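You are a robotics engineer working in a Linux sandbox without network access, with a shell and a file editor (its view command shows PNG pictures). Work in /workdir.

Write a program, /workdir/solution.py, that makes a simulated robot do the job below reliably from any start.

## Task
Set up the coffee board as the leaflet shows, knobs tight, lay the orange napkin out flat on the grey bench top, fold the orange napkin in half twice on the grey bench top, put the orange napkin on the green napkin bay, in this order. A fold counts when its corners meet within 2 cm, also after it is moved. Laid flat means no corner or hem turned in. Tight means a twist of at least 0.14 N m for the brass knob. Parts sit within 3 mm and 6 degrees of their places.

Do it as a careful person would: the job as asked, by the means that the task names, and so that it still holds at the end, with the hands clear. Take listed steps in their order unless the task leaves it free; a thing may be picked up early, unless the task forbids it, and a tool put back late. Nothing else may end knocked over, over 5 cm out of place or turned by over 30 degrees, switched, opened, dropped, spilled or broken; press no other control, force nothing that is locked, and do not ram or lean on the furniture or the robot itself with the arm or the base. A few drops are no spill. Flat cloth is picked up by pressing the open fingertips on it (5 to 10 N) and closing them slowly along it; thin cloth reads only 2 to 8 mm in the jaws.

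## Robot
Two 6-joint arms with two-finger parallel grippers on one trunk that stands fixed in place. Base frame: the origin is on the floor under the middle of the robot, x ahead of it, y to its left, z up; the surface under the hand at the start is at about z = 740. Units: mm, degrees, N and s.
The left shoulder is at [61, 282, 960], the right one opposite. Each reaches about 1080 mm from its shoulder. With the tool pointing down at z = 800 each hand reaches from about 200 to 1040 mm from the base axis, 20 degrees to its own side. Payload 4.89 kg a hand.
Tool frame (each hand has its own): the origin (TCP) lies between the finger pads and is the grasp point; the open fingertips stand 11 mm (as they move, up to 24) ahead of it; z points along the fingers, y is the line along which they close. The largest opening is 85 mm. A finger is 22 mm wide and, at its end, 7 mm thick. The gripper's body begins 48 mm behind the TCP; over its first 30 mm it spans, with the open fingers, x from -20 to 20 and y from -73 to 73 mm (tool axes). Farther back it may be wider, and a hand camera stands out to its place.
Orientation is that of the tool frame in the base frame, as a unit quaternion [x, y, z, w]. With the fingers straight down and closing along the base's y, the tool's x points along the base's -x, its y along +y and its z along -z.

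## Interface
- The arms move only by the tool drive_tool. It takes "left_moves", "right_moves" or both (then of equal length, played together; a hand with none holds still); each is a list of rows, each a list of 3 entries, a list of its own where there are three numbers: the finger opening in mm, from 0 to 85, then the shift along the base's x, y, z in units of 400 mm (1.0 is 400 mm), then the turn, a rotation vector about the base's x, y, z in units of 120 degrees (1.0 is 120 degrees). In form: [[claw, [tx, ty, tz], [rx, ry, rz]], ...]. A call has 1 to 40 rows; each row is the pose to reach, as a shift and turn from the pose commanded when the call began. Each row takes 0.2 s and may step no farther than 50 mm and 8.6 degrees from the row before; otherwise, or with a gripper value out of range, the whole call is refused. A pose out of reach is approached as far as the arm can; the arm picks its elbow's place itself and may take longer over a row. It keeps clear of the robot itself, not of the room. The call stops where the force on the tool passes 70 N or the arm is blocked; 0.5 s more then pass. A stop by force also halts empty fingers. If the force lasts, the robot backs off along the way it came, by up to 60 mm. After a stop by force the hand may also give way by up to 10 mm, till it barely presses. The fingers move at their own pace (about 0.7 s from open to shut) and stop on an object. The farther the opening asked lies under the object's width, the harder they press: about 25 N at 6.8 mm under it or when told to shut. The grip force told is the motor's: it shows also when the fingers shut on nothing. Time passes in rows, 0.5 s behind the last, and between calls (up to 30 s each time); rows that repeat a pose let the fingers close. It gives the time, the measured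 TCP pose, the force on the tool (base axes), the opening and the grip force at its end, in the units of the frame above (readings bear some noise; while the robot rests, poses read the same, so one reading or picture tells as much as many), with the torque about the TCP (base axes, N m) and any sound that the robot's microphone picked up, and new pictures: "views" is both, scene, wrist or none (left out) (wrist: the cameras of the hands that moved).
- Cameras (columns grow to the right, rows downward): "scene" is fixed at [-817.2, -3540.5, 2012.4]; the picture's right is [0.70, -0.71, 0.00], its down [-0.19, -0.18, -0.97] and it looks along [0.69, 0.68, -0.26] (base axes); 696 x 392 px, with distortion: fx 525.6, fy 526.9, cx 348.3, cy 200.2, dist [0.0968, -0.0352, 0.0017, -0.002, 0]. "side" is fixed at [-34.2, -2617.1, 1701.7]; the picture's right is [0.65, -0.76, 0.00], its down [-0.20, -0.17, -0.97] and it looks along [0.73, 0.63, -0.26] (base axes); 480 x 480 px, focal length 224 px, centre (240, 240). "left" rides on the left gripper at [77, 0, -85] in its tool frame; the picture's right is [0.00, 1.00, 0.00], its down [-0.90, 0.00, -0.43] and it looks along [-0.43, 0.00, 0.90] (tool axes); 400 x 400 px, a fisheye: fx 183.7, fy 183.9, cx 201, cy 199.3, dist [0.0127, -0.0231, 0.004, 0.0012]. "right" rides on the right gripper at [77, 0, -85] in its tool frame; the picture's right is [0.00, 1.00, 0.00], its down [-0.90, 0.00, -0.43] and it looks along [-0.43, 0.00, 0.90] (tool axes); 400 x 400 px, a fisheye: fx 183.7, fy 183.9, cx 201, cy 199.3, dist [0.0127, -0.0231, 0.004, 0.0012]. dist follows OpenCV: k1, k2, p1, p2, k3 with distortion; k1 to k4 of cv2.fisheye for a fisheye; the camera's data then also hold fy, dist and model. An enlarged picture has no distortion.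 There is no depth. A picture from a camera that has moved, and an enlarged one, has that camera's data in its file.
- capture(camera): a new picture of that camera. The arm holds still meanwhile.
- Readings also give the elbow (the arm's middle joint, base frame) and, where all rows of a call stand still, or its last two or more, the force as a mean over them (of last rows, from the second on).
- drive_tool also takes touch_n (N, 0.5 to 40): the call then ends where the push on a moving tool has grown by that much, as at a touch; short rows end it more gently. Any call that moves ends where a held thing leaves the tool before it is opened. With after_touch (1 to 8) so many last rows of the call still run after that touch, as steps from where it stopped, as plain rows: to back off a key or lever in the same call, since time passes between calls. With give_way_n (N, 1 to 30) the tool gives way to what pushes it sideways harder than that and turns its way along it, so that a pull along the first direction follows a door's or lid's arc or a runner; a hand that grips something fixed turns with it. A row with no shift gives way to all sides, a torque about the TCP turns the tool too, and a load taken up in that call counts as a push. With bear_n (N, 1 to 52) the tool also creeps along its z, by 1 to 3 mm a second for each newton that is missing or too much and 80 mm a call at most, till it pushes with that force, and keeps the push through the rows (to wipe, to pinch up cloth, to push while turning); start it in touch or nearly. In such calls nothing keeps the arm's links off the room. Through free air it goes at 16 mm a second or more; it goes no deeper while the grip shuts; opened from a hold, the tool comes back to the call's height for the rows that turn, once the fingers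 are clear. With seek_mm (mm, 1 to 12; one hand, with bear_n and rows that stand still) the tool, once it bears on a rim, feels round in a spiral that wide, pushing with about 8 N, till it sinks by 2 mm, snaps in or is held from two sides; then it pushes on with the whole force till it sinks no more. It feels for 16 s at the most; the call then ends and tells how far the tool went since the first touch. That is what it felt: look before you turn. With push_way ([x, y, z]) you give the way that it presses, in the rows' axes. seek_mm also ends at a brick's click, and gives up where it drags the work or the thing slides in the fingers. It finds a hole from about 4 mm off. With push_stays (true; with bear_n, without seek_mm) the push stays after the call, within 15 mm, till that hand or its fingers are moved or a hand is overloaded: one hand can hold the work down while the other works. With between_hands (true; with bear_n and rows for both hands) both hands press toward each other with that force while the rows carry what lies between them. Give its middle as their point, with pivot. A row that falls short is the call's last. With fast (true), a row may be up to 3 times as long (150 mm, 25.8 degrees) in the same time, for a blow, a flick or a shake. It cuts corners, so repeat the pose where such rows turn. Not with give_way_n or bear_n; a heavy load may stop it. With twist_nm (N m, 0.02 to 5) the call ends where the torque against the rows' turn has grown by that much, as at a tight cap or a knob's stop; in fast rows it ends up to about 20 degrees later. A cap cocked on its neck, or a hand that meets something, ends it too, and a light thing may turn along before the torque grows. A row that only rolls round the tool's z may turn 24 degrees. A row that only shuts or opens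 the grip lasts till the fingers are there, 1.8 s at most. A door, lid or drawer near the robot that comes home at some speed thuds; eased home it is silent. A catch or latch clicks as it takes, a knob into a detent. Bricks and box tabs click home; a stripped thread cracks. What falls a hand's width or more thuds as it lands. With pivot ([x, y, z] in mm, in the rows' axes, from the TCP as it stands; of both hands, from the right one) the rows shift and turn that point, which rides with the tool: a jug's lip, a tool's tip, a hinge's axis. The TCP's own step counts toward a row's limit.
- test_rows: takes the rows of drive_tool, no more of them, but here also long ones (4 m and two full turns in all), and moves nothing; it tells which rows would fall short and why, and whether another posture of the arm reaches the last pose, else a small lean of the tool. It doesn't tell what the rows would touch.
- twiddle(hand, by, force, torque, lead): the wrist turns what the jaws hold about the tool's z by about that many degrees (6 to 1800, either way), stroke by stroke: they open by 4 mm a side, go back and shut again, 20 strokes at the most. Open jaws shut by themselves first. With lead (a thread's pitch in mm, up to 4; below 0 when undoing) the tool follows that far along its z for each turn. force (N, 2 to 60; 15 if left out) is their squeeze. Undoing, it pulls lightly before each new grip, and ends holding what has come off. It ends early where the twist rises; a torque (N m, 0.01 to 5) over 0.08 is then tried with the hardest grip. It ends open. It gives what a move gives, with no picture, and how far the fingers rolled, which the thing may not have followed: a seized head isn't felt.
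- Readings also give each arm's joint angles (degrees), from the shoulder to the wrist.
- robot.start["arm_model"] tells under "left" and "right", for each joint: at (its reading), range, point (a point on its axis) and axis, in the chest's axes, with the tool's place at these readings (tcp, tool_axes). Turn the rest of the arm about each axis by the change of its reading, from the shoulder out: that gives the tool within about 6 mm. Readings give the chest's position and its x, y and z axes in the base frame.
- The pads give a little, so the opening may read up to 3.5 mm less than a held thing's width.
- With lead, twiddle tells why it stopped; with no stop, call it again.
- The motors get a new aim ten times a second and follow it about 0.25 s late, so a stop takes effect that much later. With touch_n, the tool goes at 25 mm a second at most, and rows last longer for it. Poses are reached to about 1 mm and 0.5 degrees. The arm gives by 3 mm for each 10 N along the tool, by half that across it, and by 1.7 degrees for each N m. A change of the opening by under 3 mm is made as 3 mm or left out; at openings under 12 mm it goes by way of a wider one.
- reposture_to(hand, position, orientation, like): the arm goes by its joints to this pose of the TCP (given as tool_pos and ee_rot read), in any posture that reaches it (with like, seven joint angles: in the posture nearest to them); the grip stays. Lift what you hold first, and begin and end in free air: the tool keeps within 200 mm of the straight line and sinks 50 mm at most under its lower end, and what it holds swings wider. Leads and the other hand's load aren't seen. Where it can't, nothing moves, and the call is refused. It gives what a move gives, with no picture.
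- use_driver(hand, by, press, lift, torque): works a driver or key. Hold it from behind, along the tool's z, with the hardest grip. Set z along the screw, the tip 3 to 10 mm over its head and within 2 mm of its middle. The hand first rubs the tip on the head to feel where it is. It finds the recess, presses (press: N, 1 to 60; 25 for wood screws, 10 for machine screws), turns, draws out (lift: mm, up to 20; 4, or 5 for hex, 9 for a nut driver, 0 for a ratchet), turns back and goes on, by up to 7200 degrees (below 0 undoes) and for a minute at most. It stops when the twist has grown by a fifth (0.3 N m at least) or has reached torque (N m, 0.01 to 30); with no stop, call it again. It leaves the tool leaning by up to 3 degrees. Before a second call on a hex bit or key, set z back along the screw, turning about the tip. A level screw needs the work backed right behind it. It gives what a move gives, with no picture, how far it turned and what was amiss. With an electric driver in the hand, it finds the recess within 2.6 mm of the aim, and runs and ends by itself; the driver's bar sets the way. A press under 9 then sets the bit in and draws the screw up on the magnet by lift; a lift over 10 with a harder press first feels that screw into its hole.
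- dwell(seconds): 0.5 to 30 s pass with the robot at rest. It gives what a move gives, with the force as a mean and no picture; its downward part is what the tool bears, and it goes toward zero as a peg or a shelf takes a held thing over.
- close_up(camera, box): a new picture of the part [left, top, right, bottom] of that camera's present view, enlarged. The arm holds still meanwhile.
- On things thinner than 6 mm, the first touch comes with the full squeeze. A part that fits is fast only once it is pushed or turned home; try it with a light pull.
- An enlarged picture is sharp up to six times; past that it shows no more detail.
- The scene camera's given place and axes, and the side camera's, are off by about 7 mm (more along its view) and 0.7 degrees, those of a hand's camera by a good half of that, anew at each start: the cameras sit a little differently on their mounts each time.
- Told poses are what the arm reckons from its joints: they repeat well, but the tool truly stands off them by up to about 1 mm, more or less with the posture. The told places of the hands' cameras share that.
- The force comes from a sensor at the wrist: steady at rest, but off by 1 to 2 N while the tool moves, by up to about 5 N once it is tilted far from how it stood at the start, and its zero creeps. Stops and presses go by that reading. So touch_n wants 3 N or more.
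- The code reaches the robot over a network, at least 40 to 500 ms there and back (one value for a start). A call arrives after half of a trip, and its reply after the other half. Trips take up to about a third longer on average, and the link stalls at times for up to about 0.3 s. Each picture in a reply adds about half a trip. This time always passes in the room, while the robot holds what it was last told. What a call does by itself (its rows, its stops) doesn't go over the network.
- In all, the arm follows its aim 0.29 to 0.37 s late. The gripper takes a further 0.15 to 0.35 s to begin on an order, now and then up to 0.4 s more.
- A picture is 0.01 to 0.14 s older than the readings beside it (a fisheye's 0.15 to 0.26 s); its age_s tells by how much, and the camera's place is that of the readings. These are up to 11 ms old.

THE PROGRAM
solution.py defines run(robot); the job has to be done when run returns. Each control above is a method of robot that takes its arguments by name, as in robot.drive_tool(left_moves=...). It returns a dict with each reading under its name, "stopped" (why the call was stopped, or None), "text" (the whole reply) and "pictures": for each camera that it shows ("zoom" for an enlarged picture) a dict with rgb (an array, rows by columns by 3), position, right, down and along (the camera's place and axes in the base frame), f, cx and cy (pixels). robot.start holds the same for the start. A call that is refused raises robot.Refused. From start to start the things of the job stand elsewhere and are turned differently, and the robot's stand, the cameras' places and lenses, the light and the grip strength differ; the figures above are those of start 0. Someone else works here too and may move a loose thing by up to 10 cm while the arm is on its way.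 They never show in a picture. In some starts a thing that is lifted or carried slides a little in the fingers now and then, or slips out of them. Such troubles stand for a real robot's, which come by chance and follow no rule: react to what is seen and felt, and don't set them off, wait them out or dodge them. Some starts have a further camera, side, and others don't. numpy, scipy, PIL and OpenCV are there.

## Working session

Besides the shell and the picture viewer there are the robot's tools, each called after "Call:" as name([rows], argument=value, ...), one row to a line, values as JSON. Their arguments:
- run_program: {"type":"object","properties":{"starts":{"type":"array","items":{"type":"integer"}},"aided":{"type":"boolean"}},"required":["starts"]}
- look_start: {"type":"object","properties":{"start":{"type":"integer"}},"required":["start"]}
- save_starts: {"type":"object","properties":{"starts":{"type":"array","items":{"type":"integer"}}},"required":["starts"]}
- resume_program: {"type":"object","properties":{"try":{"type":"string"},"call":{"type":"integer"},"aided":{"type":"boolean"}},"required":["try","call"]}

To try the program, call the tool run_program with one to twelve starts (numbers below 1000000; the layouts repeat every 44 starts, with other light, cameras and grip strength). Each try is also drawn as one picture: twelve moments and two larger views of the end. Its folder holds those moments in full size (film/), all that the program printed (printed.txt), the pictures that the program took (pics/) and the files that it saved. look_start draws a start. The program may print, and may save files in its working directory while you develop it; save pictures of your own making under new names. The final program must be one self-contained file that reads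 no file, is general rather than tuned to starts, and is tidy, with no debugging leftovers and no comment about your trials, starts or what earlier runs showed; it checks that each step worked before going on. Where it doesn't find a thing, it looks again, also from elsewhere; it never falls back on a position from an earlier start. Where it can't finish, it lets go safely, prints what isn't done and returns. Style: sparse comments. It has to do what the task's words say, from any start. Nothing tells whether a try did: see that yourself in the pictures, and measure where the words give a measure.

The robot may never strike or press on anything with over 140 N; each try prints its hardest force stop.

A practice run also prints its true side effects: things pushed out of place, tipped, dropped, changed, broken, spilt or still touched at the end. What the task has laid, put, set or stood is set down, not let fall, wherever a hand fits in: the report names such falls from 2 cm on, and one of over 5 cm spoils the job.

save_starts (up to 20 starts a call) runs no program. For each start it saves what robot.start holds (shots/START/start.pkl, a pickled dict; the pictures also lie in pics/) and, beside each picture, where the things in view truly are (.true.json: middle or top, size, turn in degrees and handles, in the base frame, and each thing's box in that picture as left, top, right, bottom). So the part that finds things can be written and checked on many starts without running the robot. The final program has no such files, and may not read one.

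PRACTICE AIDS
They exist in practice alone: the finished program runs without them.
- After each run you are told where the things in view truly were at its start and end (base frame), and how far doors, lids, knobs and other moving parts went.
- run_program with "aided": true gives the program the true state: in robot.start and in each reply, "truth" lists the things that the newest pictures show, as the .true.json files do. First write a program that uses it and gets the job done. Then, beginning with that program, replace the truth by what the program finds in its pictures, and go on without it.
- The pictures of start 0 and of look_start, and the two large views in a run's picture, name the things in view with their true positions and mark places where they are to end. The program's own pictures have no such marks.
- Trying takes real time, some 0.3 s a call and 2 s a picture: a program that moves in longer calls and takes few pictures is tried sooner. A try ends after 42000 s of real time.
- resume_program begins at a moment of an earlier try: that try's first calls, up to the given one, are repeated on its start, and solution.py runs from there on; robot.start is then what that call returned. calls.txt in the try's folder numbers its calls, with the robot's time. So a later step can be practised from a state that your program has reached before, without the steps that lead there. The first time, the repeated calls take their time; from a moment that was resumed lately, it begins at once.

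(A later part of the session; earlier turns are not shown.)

```bash
cd /workdir && cat src/a_core.py src/b_view.py
```

```text
"""Sets up the coffee board, then flattens, folds and stows the napkin, by wrist cameras and touch."""
import itertools
import re

import cv2
import numpy as np
from scipy import ndimage
from scipy.spatial.transform import Rotation as Rot

UP = np.array([0.0, 0.0, 1.0])
DOWN = Rot.from_quat([0, 1, 0, 0])
BENCH = 740.0


class Trouble(Exception):
    """A step did not work, but may if it is tried again."""


class Lost(Exception):
    """The job cannot be finished."""


# ---------------------------------------------------------------- geometry

def norm(v):
    return np.linalg.norm(v, axis=-1)


def unit(v):
    v = np.asarray(v, float)
    return v / (norm(v)[..., None] + 1e-12)


def wrap(angle, period=360.0):
    return (angle + period / 2) % period - period / 2


def heading(v):
    return np.degrees(np.arctan2(v[1], v[0]))


def way(angle):
    a = np.radians(angle)
    return np.stack([np.cos(a), np.sin(a), np.zeros_like(a)], -1)


def at(p, z):
    return np.array([p[0], p[1], z], float)


def spin(angle):
    return Rot.from_euler("z", angle, degrees=True)


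def frame(yaw, tilt=0.0, roll=0.0):
    """Tool orientation: the camera faces yaw, and the fingers lean that way by tilt."""
    return spin(yaw) * Rot.from_euler("y", -tilt, degrees=True) * DOWN * spin(roll)


def turn_of(rot):
    """The yaw, tilt and roll of a leaning tool."""
    fingers = rot.apply(UP)
    turn = (heading(fingers), np.degrees(np.arccos(-fingers[2])))
    return *turn, heading((frame(*turn).inv() * rot).apply([1, 0, 0]))


# ---------------------------------------------------------------- arms

def tip(opening):
    """How far the fingertips stand ahead of the TCP."""
    return np.sqrt(57.15 ** 2 - (opening / 2 - 5) ** 2) - 32.2


class Hand:
    def __init__(self, bot, name):
        self.bot, self.name = bot, name
        self.side = 1 if name == "left" else -1
        model = bot.now["arm_model"][name]
        point, axis = np.array(model["point"]), np.array(model["axis"])
        self.base = point[0] + np.array(bot.now["chest position"])
        flat = point - np.outer(point @ axis[1], axis[1])
        self.span = norm(flat[3] - flat[1]) + norm(flat[4] - flat[3])
        self.offset = abs((point[6] - point[0]) @ axis[1])
        self.link = abs((point[6] - point[5]) @ axis[5])
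        self.length = abs((np.array(model["tcp"]) - point[5]) @ axis[6])
        self.turn = np.array([heading(self.rot.apply([-1, 0, 0])), 0.0, 0.0])
        self.claw, self.tare = 85.0, 0.0
        self.mount, self.white = np.zeros(6), None

    @property
    def pos(self):
        return np.array(self.bot.now[self.name + "_tool_pos"], float)

    @property
    def rot(self):
        return Rot.from_quat(self.bot.now[self.name + "_ee_rot"])

    @property
    def width(self):
        return self.bot.now[self.name + "_gripper_width"]

    @property
    def force(self):
        return np.array(self.bot.now[self.name + "_contact_force"], float)

    @property
    def other(self):
        return self.bot.right if self.side > 0 else self.bot.left

    def posture(self, pos, rot):
        """Reach to spare (mm), last joint's angle, wrist's side bend and the first wrist joint's place."""
        x, _, z = rot.as_matrix().T
        wrist = pos - self.length * z - self.base
        swing = heading(wrist) + self.side * np.degrees(np.arcsin(min(1.0, self.offset / norm(wrist[:2]))))
        ahead, across = way(swing), way(swing + 90)
        link = unit(np.cross(z, across))
        joint = wrist - self.link * link
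        stretch = np.hypot(joint @ ahead, joint[2])
        roll = np.degrees(np.arctan2(np.cross(-link, x) @ z, -link @ x))
        bend = np.degrees(np.arcsin(z @ across))
        return min(self.span - stretch, stretch - 230), roll, bend, self.base + joint - (joint @ across) * across

    def reaches(self, pos, turn, spare=6.0):
        slack, roll, bend, _ = self.posture(np.asarray(pos, float), frame(*turn))
        return slack > spare and abs(roll) < 170 and abs(bend) < 62

    def unwound(self, start, turn0, pos, turn):
        """The yaw to turn to, counted the way round that the last joint allows."""
        best = None
        for extra in (0, 360, -360):
            goal = np.array([turn0[0] + wrap(turn[0] - turn0[0]) + extra, turn[1], turn[2]])
            rolls = [self.posture(start + (pos - start) * s, frame(*(turn0 + (goal - turn0) * s)))[1]
                     for s in np.linspace(0, 1, 9)]
            worst = np.abs(np.degrees(np.unwrap(np.radians(rolls)))).max()
            if best is None or worst < best[0] - 1:
                best = (worst, goal)
        return best[1]

    def plan(self, stops, step=48.0, rows=None):
        """Rows through the stops; a stop is (position, turn or None, opening or None)."""
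        pos, turn, out = self.pos, self.turn.copy(), []
        lag = (self.rot * frame(*turn).inv()).as_rotvec()
        for k, stop in enumerate(stops):
            goal, aim, claw = (list(stop) + [None, None])[:3]
            goal = pos if goal is None else np.asarray(goal, float)
            aim = turn if aim is None else self.unwound(pos, turn, goal, (list(aim) + [0.0, 0.0])[:3])
            self.claw = self.claw if claw is None else float(np.clip(claw, 0, 85))
            change = np.abs(aim - turn)
            upright = max(abs(aim[1]), abs(turn[1])) < 1e-6 and norm(goal - pos) < 1e-6 and not lag.any()
            angle = np.hypot(change[0] + change[2], change[1]) + np.degrees(norm(lag))
            n = int(max(1, np.ceil(norm(goal - pos) / step), np.ceil(angle / (22 if upright else 8.3))))
            n = rows[k] if rows else n
            for s in np.arange(1, n + 1) / n:
                out.append((self.claw, pos + (goal - pos) * s,
                            Rot.from_rotvec(lag * (1 - s)) * frame(*(turn + (aim - turn) * s))))
            pos, turn, lag = goal, aim, np.zeros(3)
        self.turn = turn
        return out

    def go(self, *stops, step=48.0, **options):
        return self.bot.drive({self: self.plan(stops, step)}, **options)

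    def shift(self, by, rows=1, claw=None, **options):
        """A straight move counted from the commanded pose, for use in contact."""
        self.claw = self.claw if claw is None else float(np.clip(claw, 0, 85))
        moves = [[self.claw, list(np.asarray(by, float) * k / rows / 400), [0, 0, 0]] for k in range(1, rows + 1)]
        return self.bot.call("drive_tool", **{self.name + "_moves": moves}, **options)

    def grip(self, claw):
        self.shift([0, 0, 0], 2, claw)
        return self.width


class Bot:
    def __init__(self, robot):
        self.robot, self.now = robot, dict(robot.start)
        self.left, self.right = Hand(self, "left"), Hand(self, "right")
        self.hands, self.deadline = (self.left, self.right), 9000.0

    def call(self, name, **arguments):
        if self.now["time"] > self.deadline:
            self.deadline = np.inf
            raise Lost("it takes too long")
        try:
            reply = getattr(self.robot, name)(**arguments)
        except self.robot.Refused as refusal:
            raise Trouble(f"the robot refused {name}: {refusal}") from refusal
        self.now.update(reply)
        trace(self, name, arguments, reply)  #dev
        return reply

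    def drive(self, plans, on_cloth=False, **options):
        """Plays planned rows of one or both hands; cloth that brushes off a finger does not end the move."""
        base = {hand: (hand.pos, hand.rot) for hand in plans}
        total, first = max(len(rows) for rows in plans.values()), 0
        while True:
            moves, last = {hand: [] for hand in plans}, first
            while last < total and last - first < 40:
                rows = {hand: rows[min(last, len(rows) - 1)] for hand, rows in plans.items()}
                turns = {hand: (row[2] * base[hand][1].inv()).as_rotvec(degrees=True) for hand, row in rows.items()}
                if max(norm(t) for t in turns.values()) > 168:
                    break
                for hand, row in rows.items():
                    moves[hand].append([row[0], list((row[1] - base[hand][0]) / 400), list(turns[hand] / 120)])
                last += 1
            reply = self.call("drive_tool", **{hand.name + "_moves": rows for hand, rows in moves.items()}, **options)
            brushed = re.search(r"row (\d+).*left the tool", reply["stopped"] or "")
            if on_cloth and brushed:
                first, base = min(first + int(brushed[1]), last) - 1, {hand: (hand.pos, hand.rot) for hand in plans}
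            elif last >= total or reply["stopped"]:
                return reply
            else:
                first, base = last, {hand: rows[min(last, len(rows)) - 1][1:] for hand, rows in plans.items()}

    def together(self, left, right, step=48.0, **options):
        """Both hands pass their stops at the same moments."""
        counts = []
        for k in range(1, len(left) + 1):
            lengths = []
            for hand, stops in zip(self.hands, (left, right)):
                kept = hand.turn, hand.claw
                before = len(hand.plan(stops[:k - 1], step))
                hand.turn, hand.claw = kept
                lengths.append(len(hand.plan(stops[:k], step)) - before)
                hand.turn, hand.claw = kept
            counts.append(max(lengths))
        return self.drive({self.left: self.left.plan(left, rows=counts),
                           self.right: self.right.plan(right, rows=counts)}, **options)


# ---------------------------------------------------------------- pictures

class View:
    """A hand camera's picture, with the camera's place corrected by the measured mount error."""

    def __init__(self, picture, hand):
        self.data, self.hand = picture, hand
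        self.rgb = np.asarray(picture["rgb"], np.float32)
        self.told = np.column_stack([picture[k] for k in ("right", "down", "along")])
        self.focal = np.array([picture["f"], picture.get("fy", picture["f"])])
        self.middle = np.array([picture["cx"], picture["cy"]]) - 0.5
        self.lens = picture["dist"] if picture.get("model") == "fisheye" else None
        self.tool = (hand.pos, hand.rot, hand.width)
        self.mounted(hand.mount)

    def mounted(self, mount):
        self.eye = np.asarray(self.data["position"], float) + self.told @ mount[:3]
        self.axes = self.told @ Rot.from_rotvec(mount[3:], degrees=True).as_matrix()

    def bulge(self, angle):
        return 1 + sum(k * angle ** (2 * i + 2) for i, k in enumerate(self.lens))

    def project(self, points):
        local = (np.asarray(points, float) - self.eye) @ self.axes
        if self.lens is None:
            flat = local[..., :2] / np.maximum(local[..., 2:], 1e-3)
        else:
            radius = norm(local[..., :2]) + 1e-9
            angle = np.minimum(np.arctan2(radius, local[..., 2]), 1.5)
            flat = local[..., :2] * (angle * self.bulge(angle) / radius)[..., None]
        return flat * self.focal + self.middle

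    def rays(self, pixels):
        flat = (np.asarray(pixels, float) - self.middle) / self.focal
        depth = np.ones(flat.shape[:-1])
        if self.lens is not None:
            radius = angle = norm(flat) + 1e-9
            for _ in range(6):
                angle = radius / self.bulge(angle)
            flat, depth = flat * (np.sin(angle) / radius)[..., None], np.cos(angle)
        return unit(np.concatenate([flat, depth[..., None]], -1) @ self.axes.T)

    def lift(self, pixels, z):
        rays = self.rays(pixels)
        return self.eye + rays * ((z - self.eye[2]) / np.minimum(rays[..., 2], -1e-3))[..., None]

    def sample(self, pixels, image=None):
        grid = np.asarray(pixels, np.float32)
        flat = grid.reshape(grid.shape[0], -1, 2)
        image = self.rgb if image is None else image
        out = cv2.remap(image, flat[..., 0], flat[..., 1], cv2.INTER_LINEAR, borderMode=cv2.BORDER_REPLICATE)
        return out.reshape(grid.shape[:-1] + image.shape[2:])

    def inside(self, pixels, margin=2):
        size = np.array(self.rgb.shape[1::-1])
        ok = ((pixels >= margin) & (pixels <= size - 1 - margin)).all(-1)
        return ok if self.lens is None else ok & (norm(pixels - self.middle) < 0.48 * size[0])

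    def shows(self, points):
        """Whether points are in the picture and not behind the hand's own fingers."""
        pos, rot, opening = self.tool
        eye, local = (self.eye - pos) @ rot.as_matrix(), (points - pos) @ rot.as_matrix()
        seen = self.inside(self.project(points), 4)
        between = (np.abs(local) < (25, min(opening / 2 + 1, 9), 45)).all(-1)
        for x in (12, 0, -12):
            cut = eye + (local - eye) * ((eye[0] - x) / np.maximum(eye[0] - local[..., 0], 1e-3))[..., None]
            out, back = np.abs(cut[..., 1]) - opening / 2, tip(opening) - cut[..., 2]
            finger = (back > -2) & (out > -1.5 - np.maximum(back - 38, 0)) & (out < np.clip(back, 15, 36))
            seen &= between | (local[..., 0] > x) | ~(finger | (cut[..., 2] < -40))
        return seen

    def tones(self, points):
        """Lightness, redness and blueness as logarithms, against the bench's own colour."""
        colour = np.log((self.sample(self.project(points)) / self.hand.white + 0.04) / 1.04)
        return np.stack([colour.mean(-1), colour[..., 0] - colour[..., 1], colour[..., 2] - colour[..., 1]], -1)


class Grid:
    """A level raster over the bench: rows run along x, columns along y."""

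    def __init__(self, low, high, pitch):
        self.low, self.pitch = np.array(low[:2], float), pitch
        self.shape = tuple(np.ceil((np.array(high[:2]) - self.low) / pitch).astype(int) + 1)

    @classmethod
    def around(cls, centre, reach, pitch):
        return cls(np.array(centre[:2]) - reach, np.array(centre[:2]) + reach, pitch)

    def points(self, z):
        cells = np.stack(np.meshgrid(*map(np.arange, self.shape), indexing="ij"), -1)
        return self.place(cells, z)

    def place(self, cells, z):
        xy = self.low + np.asarray(cells, float) * self.pitch
        return np.concatenate([xy, np.full(xy.shape[:-1] + (1,), z)], -1)

    def cells(self, points):
        return (np.asarray(points, float)[..., :2] - self.low) / self.pitch

    def read(self, image, points, order=1):
        return ndimage.map_coordinates(image, np.moveaxis(self.cells(points), -1, 0), order=order, mode="nearest")


TONES = {
    "wood": ((-1.3, 0.2), (0.05, 0.42), (-0.95, -0.28)),
    "green": ((-3.0, -0.7), (-0.9, -0.18), (-0.5, 0.0)),
    "brown": ((-3.0, -0.8), (0.28, 0.7), (-0.62, -0.15)),
    "brass": ((-2.6, 0.2), (0.0, 0.85), (-2.2, -0.66)),
    "gleam": ((-3.0, 0.4), (-0.02, 0.6), (-2.2, -0.35)),
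    "red": ((-2.2, -0.2), (0.55, 1.8), (-0.42, 0.15)),
    "orange": ((-2.4, 0.3), (0.27, 1.3), (-1.1, -0.2)),
    "blue": ((-1.3, 0.0), (-0.7, -0.13), (0.04, 0.4)),
    "black": ((-3.3, -0.8), (-0.1, 0.22), (-0.2, 0.12)),
    "dark": ((-3.0, -0.45), (0.03, 0.7), (-0.62, 0.0)),
    "dim": ((-1.4, -0.35), (-0.1, 0.15), (-0.17, 0.08)),
    "pale": ((-0.5, 0.4), (-0.08, 0.1), (-0.1, 0.12)),
    "grey": ((-3.0, 0.6), (-0.12, 0.13), (-0.2, 0.15)),
    "plain": ((-1.3, 0.4), (-0.1, 0.13), (-0.2, 0.12)),
    "light": ((-0.9, 0.4), (-0.1, 0.4), (-0.95, 0.12)),
}


def likeness(tones, name):
    low, high = np.array(TONES[name]).T
    beyond = (np.maximum(low - tones, tones - high) / [0.3, 0.07, 0.07]).max(-1)
    if name == "gleam":  # yellower than the napkin
        beyond = np.maximum(beyond, (tones[..., 1] + tones[..., 2] + 0.15) / 0.07)
    return np.clip(1 - beyond, 0, 1)


def balance(view):
    """Takes the bench's colour from a wide picture."""
    points = Grid((520, -300), (950, 700), 6).points(BENCH)
    colours = view.sample(view.project(points))[view.shows(points)]
    view.hand.white = np.median(colours[colours.min(1) >= np.percentile(colours.min(1), 45)], 0)


def picture(hand):
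    return View(hand.bot.call("capture", camera=hand.name)["pictures"][hand.name], hand)


def close_up(hand, points):
    """An enlarged picture that takes in the given points."""
    start = hand.bot.robot.start
    first = start["pictures"][hand.name]
    carry = hand.rot * Rot.from_quat(start[hand.name + "_ee_rot"]).inv()
    data = dict(first, position=hand.pos + carry.apply(first["position"] - np.array(start[hand.name + "_tool_pos"])),
                **{k: carry.apply(first[k]) for k in ("right", "down", "along")})
    wide = View(data, hand)
    pixels = wide.project(np.reshape(points, (-1, 3)))
    centre, half = (pixels.min(0) + pixels.max(0)) / 2, max(np.ptp(pixels, axis=0).max() / 2 + 2, 16)
    box = np.clip(np.r_[centre - half, centre + half], 0, wide.rgb.shape[0]).round().astype(int)
    if min(box[2:] - box[:2]) < 12:
        raise Trouble("the place to look at is out of the camera's view")
    return View(hand.bot.call("close_up", camera=hand.name, box=box.tolist())["pictures"]["zoom"], hand)


def dots(xs, ys, z):
    return [(x, y, z) for x in xs for y in ys]


def ring(centre, radius, count=12):
    return np.asarray(centre, float) + radius * way(np.arange(count) * 360.0 / count)
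```

```bash
cd /workdir && cat src/e_scene.py src/f_moves.py src/f_search.py
```

```text
# ---------------------------------------------------------------- what stands where

class Thing:
    """A thing in its place; seat is its place on the board once it is fitted, held its place in the hand."""

    def __init__(self, kind, place):
        self.kind, self.place, self.seat, self.held, self.gripped = kind, place, None, None, None
        self.home, self.missed = None, []  # where it stood before it was set aside, and the grips that failed

    def gaps(self, points):
        """Level and upright distances of points from each of the thing's solids."""
        local, solids = self.place.local(points)[..., None, :], self.kind.solids
        beyond = np.abs(local[..., :2] - solids[:, :2]) - solids[:, 2:4]
        return norm(np.maximum(beyond, 0)) + np.minimum(beyond.max(-1), 0) - solids[:, 4], local[..., 2] - solids[:, 5]

    def silhouette(self, view):
        return cv2.convexHull(np.clip(view.project(self.place.world(self.kind.shell)), -4000, 4000).astype(np.int32))


def body(hand, pos, turn, opening):
    """Points on the underside of the hand and wrist."""
    half, end = opening / 2, tip(opening)
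    finger = np.array([(11, half, end), (11, half + 7, end), (11, half + 13, end - 6), (13, half + 14, end - 38),
                       (15, half + 33, end - 47), (15, half + 32, end - 62), (14, 61 + half / 4.5, end - 85),
                       (19, half + 5, end - 43), (19, half / 2 + 10, end / 2 - 47)])
    points = [finger * [x, y, 1] for x in (1, 0, -1) for y in (1, -1)]
    points += [dots((-20, 0, 20), (-20, 0, 20), -48), dots((-56, -40, 66, 82), (-15, 0, 15), -84),
               dots((96,), (-14, 14), -105), ring(-102 * UP, 38), ring(-190 * UP, 45, 8)]
    rot = frame(*turn)
    joint, wrist = hand.posture(pos, rot)[3], pos - rot.apply(hand.length * UP)
    shell = np.r_[ring(-35 * UP, 55, 6), [-68 * UP]]
    return np.concatenate([rot.apply(np.concatenate(points)) + pos, joint + shell, (joint + wrist) / 2 + shell])


def doubt(kind, shift=2.0, turn=3.0, rise=0.0, lean=0.0):
    return [shift, shift, rise, lean, lean, turn if kind.period else 0]


def borne_out(kind, place, view, expected):
    """Whether the picture shows the thing there; colours fade in the hand's shadow, so edges do for a known one."""
    edges, colours = support(kind.edges, place, view), colouring(kind, place, view)
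    log('   check', kind.name, place.pos, round(place.yaw, 1), edges, colours)  #dev
    keep(kind.name.replace(' ', '_'), view, (place.pos, place.rot.as_quat()))  #dev
    if kind is LEAFLET:
        return edges > 0.4 and edges + colours > 0.95
    if kind is POST:
        return edges > 0.66
    if kind is KNOB and (min(edges, colours) > 0.44 or edges > 0.61 and colouring(kind.fallen, place, view) > 0.4):
        return True
    return edges > 0.61 and (expected or colours > 0.3)


def by_handle(view, pos):
    """The mug's likely places: turned to where its handle shows redder than what lies to either side."""
    yaws = np.arange(0, 360, 2.0)
    loop = np.array([(r, z) for r in (35, 38, 41) for z in (50.5, 16.5)] + [(44, 48), (44, 19)] + [(45.7, z) for z in range(24, 45, 5)])
    points = pos + loop[:, 1:] * UP + way(yaws - 90)[:, None] * loop[:, :1]
    colours = view.sample(view.project(points)) / view.hand.white
    red = (colours[..., 0] - colours[..., 1]) / (colours[..., 0] + colours[..., 1] + 0.1)
    climb = (view.eye - points) * ((60 - loop[:, 1]) / (view.eye[2] - points[..., 2]))[..., None]
    seen = view.shows(points) & np.all([norm((points + s * climb - pos)[..., :2]) > 30 for s in np.linspace(0, 1, 6)], 0)
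    sides = [np.roll(red, by, 0) for by in (-7, 7)]
    contrast = (np.clip(red - (np.maximum(*sides) + np.mean(sides, 0)) / 2, -0.1, 0.3) * seen).sum(1) / np.maximum(seen.sum(1), 6)
    log('   handle', yaws[contrast.argmax()], contrast.max(), np.sort(contrast[np.abs(wrap(yaws - yaws[contrast.argmax()])) > 15])[-1])  #dev
    return [Place(pos, yaws[contrast.argmax()] + by) for by in (0, -4, 4) if contrast.max() > 0.06]


def pinpoint(hand, kind, guess, reach, expected=False, view=None):
    """The exact place of a thing that should stand near the guess, or None."""
    turns = range(0, 360, 45) if kind is MUG else (0,)
    view = view or close_up(hand, [kind.hull(guess * Place(np.zeros(3), turn), reach / 2 + 3) for turn in turns])
    if guess.lean > 12 or kind.upright is not kind:
        place = fit(kind.edges, guess, [view], [1.5, 1.5, 0.3, 0.5, 0.5, 2], axes=Place(kind.middle(guess)))
        keep('lying', view, (place.pos, place.rot.as_quat(), kind.name))  #dev
        log('   lying', place.pos - guess.pos, support(kind.edges, place, view))  #dev
        return place if support(kind.edges, place, view) > 0.4 else None
    extent = norm(kind.points[:, :2]).max()
    pitch = max(1.0, extent / 70)
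    corners = view.lift(view.project(kind.hull(guess, reach + 14)), BENCH)
    corners = np.clip(corners, guess.pos - 500, guess.pos + 500)
    chart = Chart(view, Grid(corners.min(0), corners.max(0), pitch))
    spread = np.degrees(min(reach / extent, 0.75))
    yaws = guess.yaw + np.linspace(-spread, spread, 9) if kind.period else [guess.yaw]
    _, place = chart.search(kind, Grid.around(guess.pos, reach, pitch), guess.pos[2], yaws, 1)[0]
    slack, reaches = doubt(kind, lean=1.0 * (kind is POST)), np.array([2, 1.2, 0.7, 0.5]) * pitch

    def best(starts):
        return max((fit(kind.edges, start, [view], slack, reaches) for start in starts),
                   key=lambda place: support(kind.edges, place, view), default=None)

    place = best([place, Place(guess.pos, guess.yaw)])
    if kind is MUG:
        place = best(by_handle(view, place.pos))
    if kind is LID and guess.pos[2] > BENCH + 20:
        slack = doubt(kind, rise=0.5, lean=3)
        place = best([place, guess] + [Place(place.pos + 3 * UP, Rot.from_rotvec(8 * axis, degrees=True))
                                       for axis in ring(np.zeros(3), 1, 6) if guess.lean < 3])
    return place if place and borne_out(kind, place, view, expected) else None


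class Scene:
    AREA = Grid((400, -480), (1120, 880), 3.0)

    def __init__(self, bot):
        self.bot, self.things, self.cloth, self.fronts = bot, [], np.zeros((0, 3)), []
        self.napkin, self.hems = None, 0.0  # the napkin's middle, and the way that its loose corners point

    @property
    def front(self):
        if not self.fronts:
            raise Trouble("the bench's front edge was not found")
        return np.median(self.fronts)

    @property
    def centre(self):
        """About the middle of the bench top."""
        return np.array([self.front + 357, self.one(BOARD).place.pos[1] - 200, BENCH])

    def all(self, kind):
        return [thing for thing in self.things if thing.kind.upright is kind]

    def one(self, kind):
        if not self.all(kind):
            raise Trouble(f"the {kind.name} was not found")
        return self.all(kind)[0]

    def move_board(self, place):
        self.one(BOARD).place = place
        for thing in self.things:
            if thing.seat is not None:
                thing.place = place * thing.seat

    def missing(self):
        return [kind for kind, count in COUNTS.items() if len(self.all(kind)) < count]

    def inside(self, point, skip):
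        return any((np.maximum(*thing.gaps(point)) < -4).any() for thing in self.things if thing not in skip)

    def room(self, spots, skip=()):
        """Level distance of bench spots from the nearest thing, the napkin and the front edge."""
        gaps = [thing.gaps(spots)[0].min(-1) for thing in self.things if thing not in skip]
        if len(self.cloth):
            gaps.append(norm(spots[..., None, :2] - self.cloth[:, :2]).min(-1) - 12)
        return np.min(gaps + [spots[..., 0] - self.front - 25], 0)

    def room_for(self, thing, spots, yaw):
        """The gap that would be left round the thing if it stood at these spots."""
        centres, radius = thing.kind.discs
        return self.room(spots[..., None, :] + spin(yaw).apply(centres), [thing]).min(-1) - radius

    def crowding(self, points, skip=()):
        """How tight it is for points that come straight down to these places; infinite if they would touch."""
        if points[:, 2].min() < BENCH + 0.8:
            return np.inf
        cost = 0.0
        for thing in self.things:
            if thing not in skip and norm(thing.place.pos - points[0]) < thing.kind.radius + 380:
                level, upright = thing.gaps(points)
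                gap = np.maximum(level, 4 * upright).min()
                cost += np.inf if gap < 2.5 else np.exp(-gap / 8)
        return cost + 0.4 * self.on_cloth(points)

    def on_cloth(self, points):
        """How near low points come to the napkin: 1 on it, 0 far from it."""
        low = points[points[:, 2] < BENCH + 50]
        return np.exp(-norm(low[:, None, :2] - self.cloth[:, :2]).min(initial=1e3) / 15)

    def headroom(self, points, skip=(), margin=18):
        """By how much the points must be raised to pass over everything near them."""
        need = BENCH + 75 - points[..., 2].min()
        for thing in self.things:
            if thing not in skip:
                level, upright = thing.gaps(points)
                need = max(need, np.where(level < margin, margin - upright, -np.inf).max())
        return need

    def open_to(self, view, points, skip=()):
        """Which points the picture shows, with no known thing before or behind them."""
        hidden = np.zeros(view.rgb.shape[:2], np.uint8)
        for thing in self.things:
            if thing not in skip:
                cv2.fillConvexPoly(hidden, thing.silhouette(view), 255)
        return view.shows(points) & (view.sample(view.project(points), cv2.dilate(hidden, np.ones((5, 5)))) == 0)

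    def in_sight(self, eye, points):
        """The share of the points that no known thing hides from this eye."""
        rays, hidden = points[:, None] + unit(eye - points)[:, None] * np.arange(6, 200, 4.0)[:, None], False
        for thing in self.things:
            level, upright = thing.gaps(rays)
            hidden |= ((np.maximum(level, upright) < -1) & (upright > -thing.kind.solids[:, 5])).any((1, 2))
        return 1 - np.mean(hidden)

    def note_cloth(self, view):
        """Brings what is known of the napkin's place up to date."""
        grid = Grid(self.AREA.low - 40, (1000, 700), 4.0)
        points = grid.points(BENCH + 4)
        orange = self.open_to(view, points) & (likeness(view.tones(points), "orange") > 0.5)
        labels, _ = ndimage.label(ndimage.binary_opening(orange, iterations=2))
        areas = np.bincount(labels[labels > 0], minlength=1) * grid.pitch ** 2
        kept = self.cloth[~self.open_to(view, self.cloth)] if len(self.cloth) else self.cloth
        self.cloth = np.r_[kept, points[::3, ::3][(areas[labels] > 3000)[::3, ::3]]]

    def note_front(self, view):
        """Finds the bench's front edge: the first long straight edge on the way to the robot."""
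        xs, ys = np.arange(380.0, 580, 2), np.arange(-200.0, 200, 8) + view.eye[1]
        best = []
        for slope in np.linspace(-0.08, 0.08, 9):
            points = np.stack(np.broadcast_arrays(xs[:, None] + slope * (ys - ys.mean()), ys, BENCH), -1)
            step = norm(ndimage.gaussian_filter1d(view.tones(points), 1.0, axis=0, order=1))
            sharp = step - ndimage.median_filter(step, (11, 1)) > 0.012
            best.append((sharp & view.shows(points)).sum(1) / np.maximum(view.shows(points).sum(1), 25))
        share = np.max(best, 0)
        lines = xs[share > 0.75]
        if len(lines):
            self.fronts.append(lines[lines > lines.max() - 10].mean())

    def taken(self, kind, place, view):
        """Whether a likely place is merely a known thing, or a drawing on the leaflet."""
        for thing in self.things:
            if kind is LEAFLET:
                if thing.kind is BOARD and thing.place.local(place.pos)[1] < 105:
                    return True
            elif thing.kind is LEAFLET:
                if cv2.pointPolygonTest(thing.silhouette(view), view.project(place.pos).tolist(), False) > 0:
                    return True
            elif thing.gaps(place.pos)[0].min() < 5 and not (thing.kind is HOLDER and place.pos[2] > BENCH + 3):
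                return True
        return False

    def scan(self, hand, kinds=COUNTS):
        """Looks for whatever is still missing in what the hand's camera sees now."""
        view = picture(hand)
        if hand.white is None:
            balance(view)
        keep('scan', view)  #dev
        chart = Chart(view, Grid(self.AREA.low - 40, (1300, 930), 2.0))
        for kind in [kind for kind in self.missing() if kind in kinds]:
            yaws = np.arange(-115, -64, 5.0) if kind in (BOARD, LEAFLET) else [0.0] if kind is POST else None
            found = chart.search(kind, self.AREA, yaws=yaws, most=8)
            if kind is POST:
                found = [(1, holder.place * Place((x, 0, 6))) for holder in self.all(HOLDER) for x in (-28, 28)] + found
            found = [place for score, place in found if score > 0.15 and not self.taken(kind, place, view)]
            found = found[:COUNTS[kind] + 1 + 2 * (kind is POST)]
            if kind is KNOB:  # where its top glares, its sides still gleam
                bare = Chart(view, chart.grid, self.open_to(view, chart.grid.points(BENCH)))
                found += [place for score, place in bare.search(kind.fallen, self.AREA, most=3) if score > 0.2]
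            for guess in found:
                if kind in self.missing() and not self.taken(kind, guess, view) and view.shows(kind.hull(guess)).mean() > 0.6:
                    place = pinpoint(hand, kind, guess, 6 if guess.pos[2] > BENCH else 14)
                    if place is not None and not self.taken(kind, place, view):
                        self.things.append(Thing(kind, place))
        self.note_cloth(view)
        if hand.mount.any():
            self.note_front(view)


# ---------------------------------------------------------------- moving about

def within_reach(hand, pos, turn):
    pos = np.array(pos, float)
    for _ in range(80):
        if hand.posture(pos, frame(*turn))[0] > 4:
            break
        pos += 5 * unit(at(hand.base - pos, 0)) * (1 if norm((pos - hand.base)[:2]) > 600 else -1)
    return pos


def guarded(reply):
    if reply["stopped"]:
        raise Trouble(f"a move was stopped: {reply['stopped']}")


def way_to(scene, hand, goal, turn, opening=None, load=None):
    """Stops that lead up, across and down to the goal, no higher than the things on the way demand."""
    start, goal = hand.pos, np.asarray(goal, float)
    turns = np.array((list(turn) + [0.0, 0.0])[:3]) + dots((0, 10, -10), (0,), 0)
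    turn = hand.unwound(start, hand.turn, goal, min(turns, key=lambda turn: abs(hand.posture(goal, frame(*turn))[1]) > 171))
    level = 0.0
    for s in np.linspace(0, 1, int(max(norm((goal - start)[:2]) / 15, np.abs(turn - hand.turn).max() / 10)) + 2):
< truncated 9 characters >os, lean = at(start + (goal - start) * s, 900), hand.turn + (turn - hand.turn) * s
        level = max(level, 900 + scene.headroom(body(hand, pos, lean, max(hand.width, opening or 0)), [load]))
        if load is not None:
            slide = np.clip(load.kind.height - load.kind.depth, 18, 32)
            level = max(level, 900 + scene.headroom(load.kind.hull(Place(pos, frame(*lean)) * load.held), [load], slide))
    high = [at(start, max(level, start[2])), at(goal, max(level, goal[2]))]
    return [(within_reach(hand, high[0], hand.turn),), (within_reach(hand, high[1], turn), turn, opening), (goal,), (None,), (None,)]


def travel(scene, hand, goal, turn, opening=None, load=None):
    guarded(hand.go(*way_to(scene, hand, goal, turn, opening, load)))
    if norm(hand.pos - goal) > 45:
        hand.turn[0] = heading(hand.rot.apply([0, 1, 0])) - 90
        raise Trouble(f"the {hand.name} hand did not get to its place")


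def park(scene, hand):
    """Takes a hand out of the other's way."""
    spot = np.array([430.0, 90 + hand.side * 560, 1010.0])
    if norm(hand.pos - spot) > 30:
        travel(scene, hand, spot, (0, 0), 85)


def look_over(scene, hand, spot, yaw=0.0, z=1080.0):
    """Holds the camera high over a spot, or as near to that as the arm reaches."""
    park(scene, hand.other)
    turn = (yaw, np.interp(spot[0], (600, 700), (0, 10)))
    travel(scene, hand, within_reach(hand, at(spot, z) + 60 * way(yaw), turn), turn, 85)


def calibrate(scene, hand):
    """Finds how the camera really sits on the hand, from several views of the board."""
    board = scene.one(BOARD)
    park(scene, hand.other)
    middle, views = board.place.world([93, 0, 16]), []
    for yaw, offset in ((0, (-40, 60, 290)), (75, (10, 70, 190)), (150, (-70, 30, 240)), (-75, (-30, -110, 230)),
                        (0, (20, -90, 180)), (-150, (-90, -10, 210))):
        pos = within_reach(hand, middle + offset, (yaw, 0))
        if hand.reaches(pos, (yaw, 0), 0):
            travel(scene, hand, pos, (yaw, 0), 85)
            views.append(close_up(hand, ring(middle, 125)))
            keep('cal', views[-1])  #dev
    for start in [board.place.pos, *ring(board.place.pos, 9, 6), *ring(board.place.pos, 18, 10)]:
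        place = fit(BOARD.edges, Place(start, board.place.rot), views, [8, 8, 0, 0, 0, 2], (9, 7, 5, 4, 3, 2, 1.2, 0.8, 0.5), mount=True)
        log('calibrated', hand.name, hand.mount, place.pos, place.yaw, np.array([support(BOARD.edges, place, v) for v in views]))  #dev
        if np.mean([support(BOARD.edges, place, view) for view in views]) > 0.8:
            board.place = place
            return True
        hand.mount = np.zeros(6)
    return False


def find_all(scene, kinds=COUNTS):
    """Looks from one place after another until none of these kinds is missing."""
    left, right = scene.bot.hands
    spots = [(left, (700, 300), 0), (right, (780, -120), 0), (left, (600, 560), 20), (right, (620, -150), -20),
             (left, (620, 80), -20), (right, (850, 0), 50), (right, (850, -300), -50), (left, (800, 620), 40),
             (left, (520, 300), 0), (left, (560, 720), 0), (right, (520, -50), 0)]
    for hand, spot, yaw in spots:
        if not set(kinds) & set(scene.missing()):
            break
        look_over(scene, hand, spot, yaw)
        scene.scan(hand, kinds)
    log('missing', [k.name for k in scene.missing() if k in kinds])  #dev


# ---------------------------------------------------------------- finding what has fallen or been moved

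def sphere(kind, middle):
    """Points that take in a thing with this middle, however it lies."""
    reach = np.hypot(norm(kind.points[:, :2]).max(), kind.height / 2) * 1.3 + 8
    return np.r_[ring(middle, reach), ring(middle + 0.6 * reach * UP, 0.8 * reach)]


def perched(kind, middle):
    """Whether a thing with this middle must lie on top of other parts."""
    return middle[2] > BENCH + 14 + kind.height / 2 + kind.radius


def buried(scene, kind, middle):
    """Whether a thing with this middle would lie within another; the bridge can, with a post through its hole."""
    return scene.inside(middle, scene.all(POST) if kind.upright is BRIDGE else ()) and not perched(kind, middle)


def refit(kind, views, place, shift=(0, 0, 0), turn=(0, 0, 0)):
    """Fits the thing in all its freedoms, after nudging it about its middle; gives its support and place."""
    centre = Place(kind.middle(place), heading(place.axis))
    start = centre * Place(shift, Rot.from_rotvec(turn, degrees=True)) * centre.inverse() * place
    reaches = np.minimum((4, 2.5, 1.5, 1), max(kind.radius, kind.height / 2) / 5)
    place = fit(kind.edges, start, views, doubt(kind, 3, 5, 3, 5), reaches, Place(kind.middle(start), start.rot))
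    singly = [fit(kind.edges, place, [view], doubt(kind, 0.5, 0.5, 0.5, 0.5), (1, 0.5)) for view in views]
    score = np.mean([support(kind.edges, own, view) for own, view in zip(singly, views)])
    for own, view in zip(singly, views) if kind.upright.marks else ():
        marks = own.world(np.concatenate([mark(own.local(view.eye)) for mark in kind.upright.marks]))
        if len(marks) and score > 0.5:
            score += 0.5 / len(views) * (match(view, marks, 0.7)[2].mean() - 0.55)
    return score - 0.12 * (place.lean > 100 and kind.upright not in (KNOB, POST)), place  # pots fall foot first


def likeliest(pairs):
    return max(pairs, key=lambda pair: pair[0])


def polish(kind, views, starts):
    """The best fit near any of these places, with its support."""
    pair, steps = likeliest(refit(kind, views, start) for start in starts), np.r_[np.eye(3), -np.eye(3)]
    for size in np.array([0.5, 0.25]) * min(kind.radius, 25):
        lying = pair[1].lean > 15 and kind.upright is not BRIDGE
        pair = likeliest([pair] + [refit(kind, views, pair[1], size * step) for step in steps])
        turns = *(min(12, 700 / kind.height) * steps), (0, 180 * lying, 0), (0, 0, 90), (0, 0, -90)
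        pair = likeliest([pair] + [refit(kind, views, pair[1], turn=turn) for turn in turns])
        if kind.upright is POST and lying:
            pair = likeliest([pair, refit(kind, views, pair[1], (-20, 0, 0), (0, 180, 0))])
    return pair


def any_pose(kind, views, middle, hints=()):
    """How a thing lies that has its middle near this point, and how well the views bear that out."""
    areas = [np.clip(view.lift(view.project(sphere(kind, middle)), BENCH), middle - 300, middle + 300) for view in views]
    charts = [Chart(view, Grid(area.min(0) - 20, area.max(0) + 20, 1.0)) for view, area in zip(views, areas)]
    found, region = [polish(kind, views, hints)] if hints else [], Grid.around(middle, 18 + kind.height / 3, 1.5)
    for lean in kind.upright.leans:
        yaws = np.arange(0, 360 if lean % 180 else kind.period or 1, 6.7)
        levels = [BENCH] if lean else BENCH + np.array([0, 8, 16])
        if perched(kind, middle):
            levels = middle[2] - kind.middle(resting(kind, lean))[2] + np.array([-10, 0, 10])
        tries = [(kind, charts[0], yaws[k:k + 3]) for k in range(0, len(yaws), 3)]
        tries += [(kind.upright, chart, yaws) for chart in charts if not lean]
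        found.append(polish(kind, views, [chart.search(model, region, z, sector, lean=lean)[0][1]
                                          for model, chart, sector in tries for z in levels]))
    log('   poses', middle.round(), [(round(float(s), 2), round(p.lean), round(heading(p.axis))) for s, p in found], 'colour', colouring(kind, likeliest(found)[1], views[0]))  #dev
    return likeliest(found)


def examine(scene, hand, kind, middle):
    """How a thing lies near this point after a look at both its ends, and how well the views bear that out."""
    views = [close_up(hand, sphere(kind, middle))]
    score, place = any_pose(kind, views, middle)
    keep('first', views[0], (place.pos, place.rot.as_quat(), kind.name))  #dev
    if score < 0.55 or colouring(kind, place, views[0]) < 0.25:
        return 0.0, None
    middle = kind.middle(place)
    level = max(860, middle[2] + max(kind.height / 2, kind.radius) + 45)
    hull, lens = kind.hull(place), hand.rot.inv().apply(views[0].eye - hand.pos)
    for end in (place.yaw if kind.upright is BRIDGE else heading(place.axis)) + np.array([0, 180]):
        stands = []
        for yaw in end + np.array([0, 35, -35, 70, -70]):
            pos = within_reach(hand, at(middle - 70 * way(yaw), level), (yaw, 0))
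            pos = within_reach(hand, pos + max(scene.headroom(body(hand, pos, (yaw, 0), 85)), 0) * UP, (yaw, 0))
            stands.append((scene.in_sight(pos + frame(yaw).apply(lens), hull) - abs(yaw - end) / 400, pos, (yaw, 0)))
        share, pos, turn = likeliest(stands)
        if share > 0.5 * scene.in_sight(views[0].eye, hull):
            travel(scene, hand, pos, turn, 85)
            view = close_up(hand, sphere(kind, middle))
            views += [view] * int(view.shows(hull).mean() > 0.7)
    sight = unit(views[0].eye - middle)
    score, place = any_pose(kind, views, middle, [Place(place.pos + by * sight, place.rot) for by in range(-24, 25, 4)])
    [keep('end', view, (place.pos, place.rot.as_quat(), kind.name)) for view in views[1:]]  #dev
    return score * (kind.hull(place)[:, 2].min() > BENCH - 5 and not buried(scene, kind, kind.middle(place))), place


def strays(scene, hand, kind, spot):
    """Points round a spot at which a fallen thing may lie: on its level, the bare bench, the napkin, the board or anything low."""
    view = max(picture(hand), close_up(hand, ring(at(spot, BENCH), 205)), key=lambda view: view.focal[0])
    grid = Grid.around(spot, 300, 2.0)
    keep('strays', view)  #dev
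    points = grid.points(BENCH)
    bench = (np.abs(points - scene.centre)[..., :2] < (370, 680)).all(-1)
    whole = Chart(view, grid, bench & view.shows(points))

    def likely(chart, centre, reach, z):
        found = [pair for lean in kind.upright.leans for pair in chart.search(kind, Grid.around(centre, reach, 3.0), z, lean=lean)]
        return [kind.middle(place) for score, place in sorted(found, key=lambda pair: -pair[0]) if score > 0.2]

    middles = likely(whole, spot, 70, spot[2] + 5)[:1] if spot[2] > BENCH + 35 else []
    free, cloth = scene.open_to(view, points), np.zeros(grid.shape, np.uint8)
    for cell in grid.cells(scene.cloth).astype(int):
        cv2.circle(cloth, cell[::-1].tolist(), 7, 1, -1)
    for seen, z, count in ((free & (cloth == 0), BENCH, 2), (free, BENCH + 4, 1),
                           (scene.open_to(view, points, scene.all(BOARD)) & ~free, BENCH + 14, 2),
                           (scene.open_to(view, points, [thing for thing in scene.things if thing.kind.height < 30]), BENCH + 4, 1)):
        most = len(middles) + count
        for rough in likely(Chart(view, grid, bench & seen), spot, 220, z)[:5]:
            for middle in likely(whole, rough, 45, z)[:1] + [rough] if len(middles) < most else ():
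                if all(norm(middle - other) > 25 for other in middles) and not buried(scene, kind, middle):
                    middles.append(middle)
                    log('   stray', middles[-1].round())  #dev
    return middles


def search(scene, kind, near):
    """The place of a thing that may stand or lie anywhere on the bench, or None; a doubtful find waits for a second look."""
    known, best = list(scene.things), (0.68 if kind is POST else 0.63, None)
    spots = sorted(scene.centre + dots((-190, 150), (-480, -160, 160, 480), 0), key=lambda spot: norm(spot - near))
    for spot in [near] + spots:
        hand = scene.bot.left if spot[1] > 60 else scene.bot.right
        look_over(scene, hand, spot)
        scene.scan(hand, [kind])
        standing, scene.things = [thing.place for thing in scene.things[len(known):]], list(known)
        if standing and kind is not KNOB:
            return standing[0]
        for middle in map(kind.middle, standing) if standing else strays(scene, hand, kind.fallen, spot):
            look_over(scene, hand, spot)
            best = likeliest([best, examine(scene, hand, kind.fallen, middle)])
            if best[0] > 0.77:
                return best[1]
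        if best[1] is not None and spot is not near:
            break
    return best[1]


def refind(scene, thing, riders=()):
    """Searches for a thing that is no longer where it was; the riders will have gone with it."""
    log('refind', thing.kind.name)  #dev
    kind, known = thing.kind.upright, scene.things
    if kind is POST:
        follow_holder(scene)
    scene.things = [other for other in known if other not in (thing, *riders)]
    try:
        place = search(scene, kind, at(kind.middle(thing.place), thing.place.pos[2]))
    finally:
        scene.things = known
    if place is None:
        raise Lost(f"the {kind.name} is not to be found on the bench")
    log(' found', kind.name, kind.middle(place), round(place.lean), round(heading(place.axis)), [(x['centre'], x['tilt']) for x in true(scene.bot, {v: k for k, v in _NM.items()}[kind.name])])  #dev
    if norm(place.pos - thing.place.pos) > 15:
        thing.missed = []
    if place.lean < (2.5 if kind is BRIDGE else 8):
        foot = kind.middle(place) - kind.height / 2 * UP
        thing.kind, thing.place = kind, Place(at(foot, foot[2] if foot[2] > BENCH + 3 else BENCH), place.yaw)
    else:
        thing.kind, thing.place = kind if kind is POST else kind.fallen, place


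def follow_holder(scene):
    """Looks whether the post holder has been moved, and with it the posts that stand in it."""
    holder, hand = scene.one(HOLDER), scene.bot.right
    before = holder.place
    posts = [post for post in scene.all(POST) if norm(before.local(post.place.pos)) < 35 and post.place.lean < 8]
    look_over(scene, hand, before.pos - [60, 0, 0])
    place = pinpoint(hand, HOLDER, before, 12, True)
    if place is None:
        refind(scene, holder, posts)
    else:
        holder.place = place
    holder.place = Place(holder.place.pos, before.yaw + wrap(holder.place.yaw - before.yaw, 180))
    for post in posts:
        post.place = holder.place * before.inverse() * post.place


def survey(scene):
    """Checks both cameras against the board, and finds every part."""
    scene.bot.together(*[[(at(hand.pos, max(hand.pos[2], 1060)), None, 85)] for hand in scene.bot.hands])
    find_all(scene, [BOARD, LEAFLET])
    for hand, spots in zip(scene.bot.hands, ([(580, 200), (580, 500)], [(580, -60), (800, -120)])):
        if not any(calibrate(scene, hand) for _ in range(2)):
            raise Trouble(f"the {hand.name} camera could not be checked against the board")
        for spot in spots:
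            look_over(scene, hand, spot)
            scene.scan(hand, [kind for kind in COUNTS if hand.side < 0 or kind not in (HOLDER, POST, KNOB)])
    find_all(scene)
    for kind in [kind for kind in COUNTS if kind.width]:
        while kind in scene.missing():
            scene.things.append(Thing(kind, Place(scene.centre)))
            refind(scene, scene.things[-1])
```

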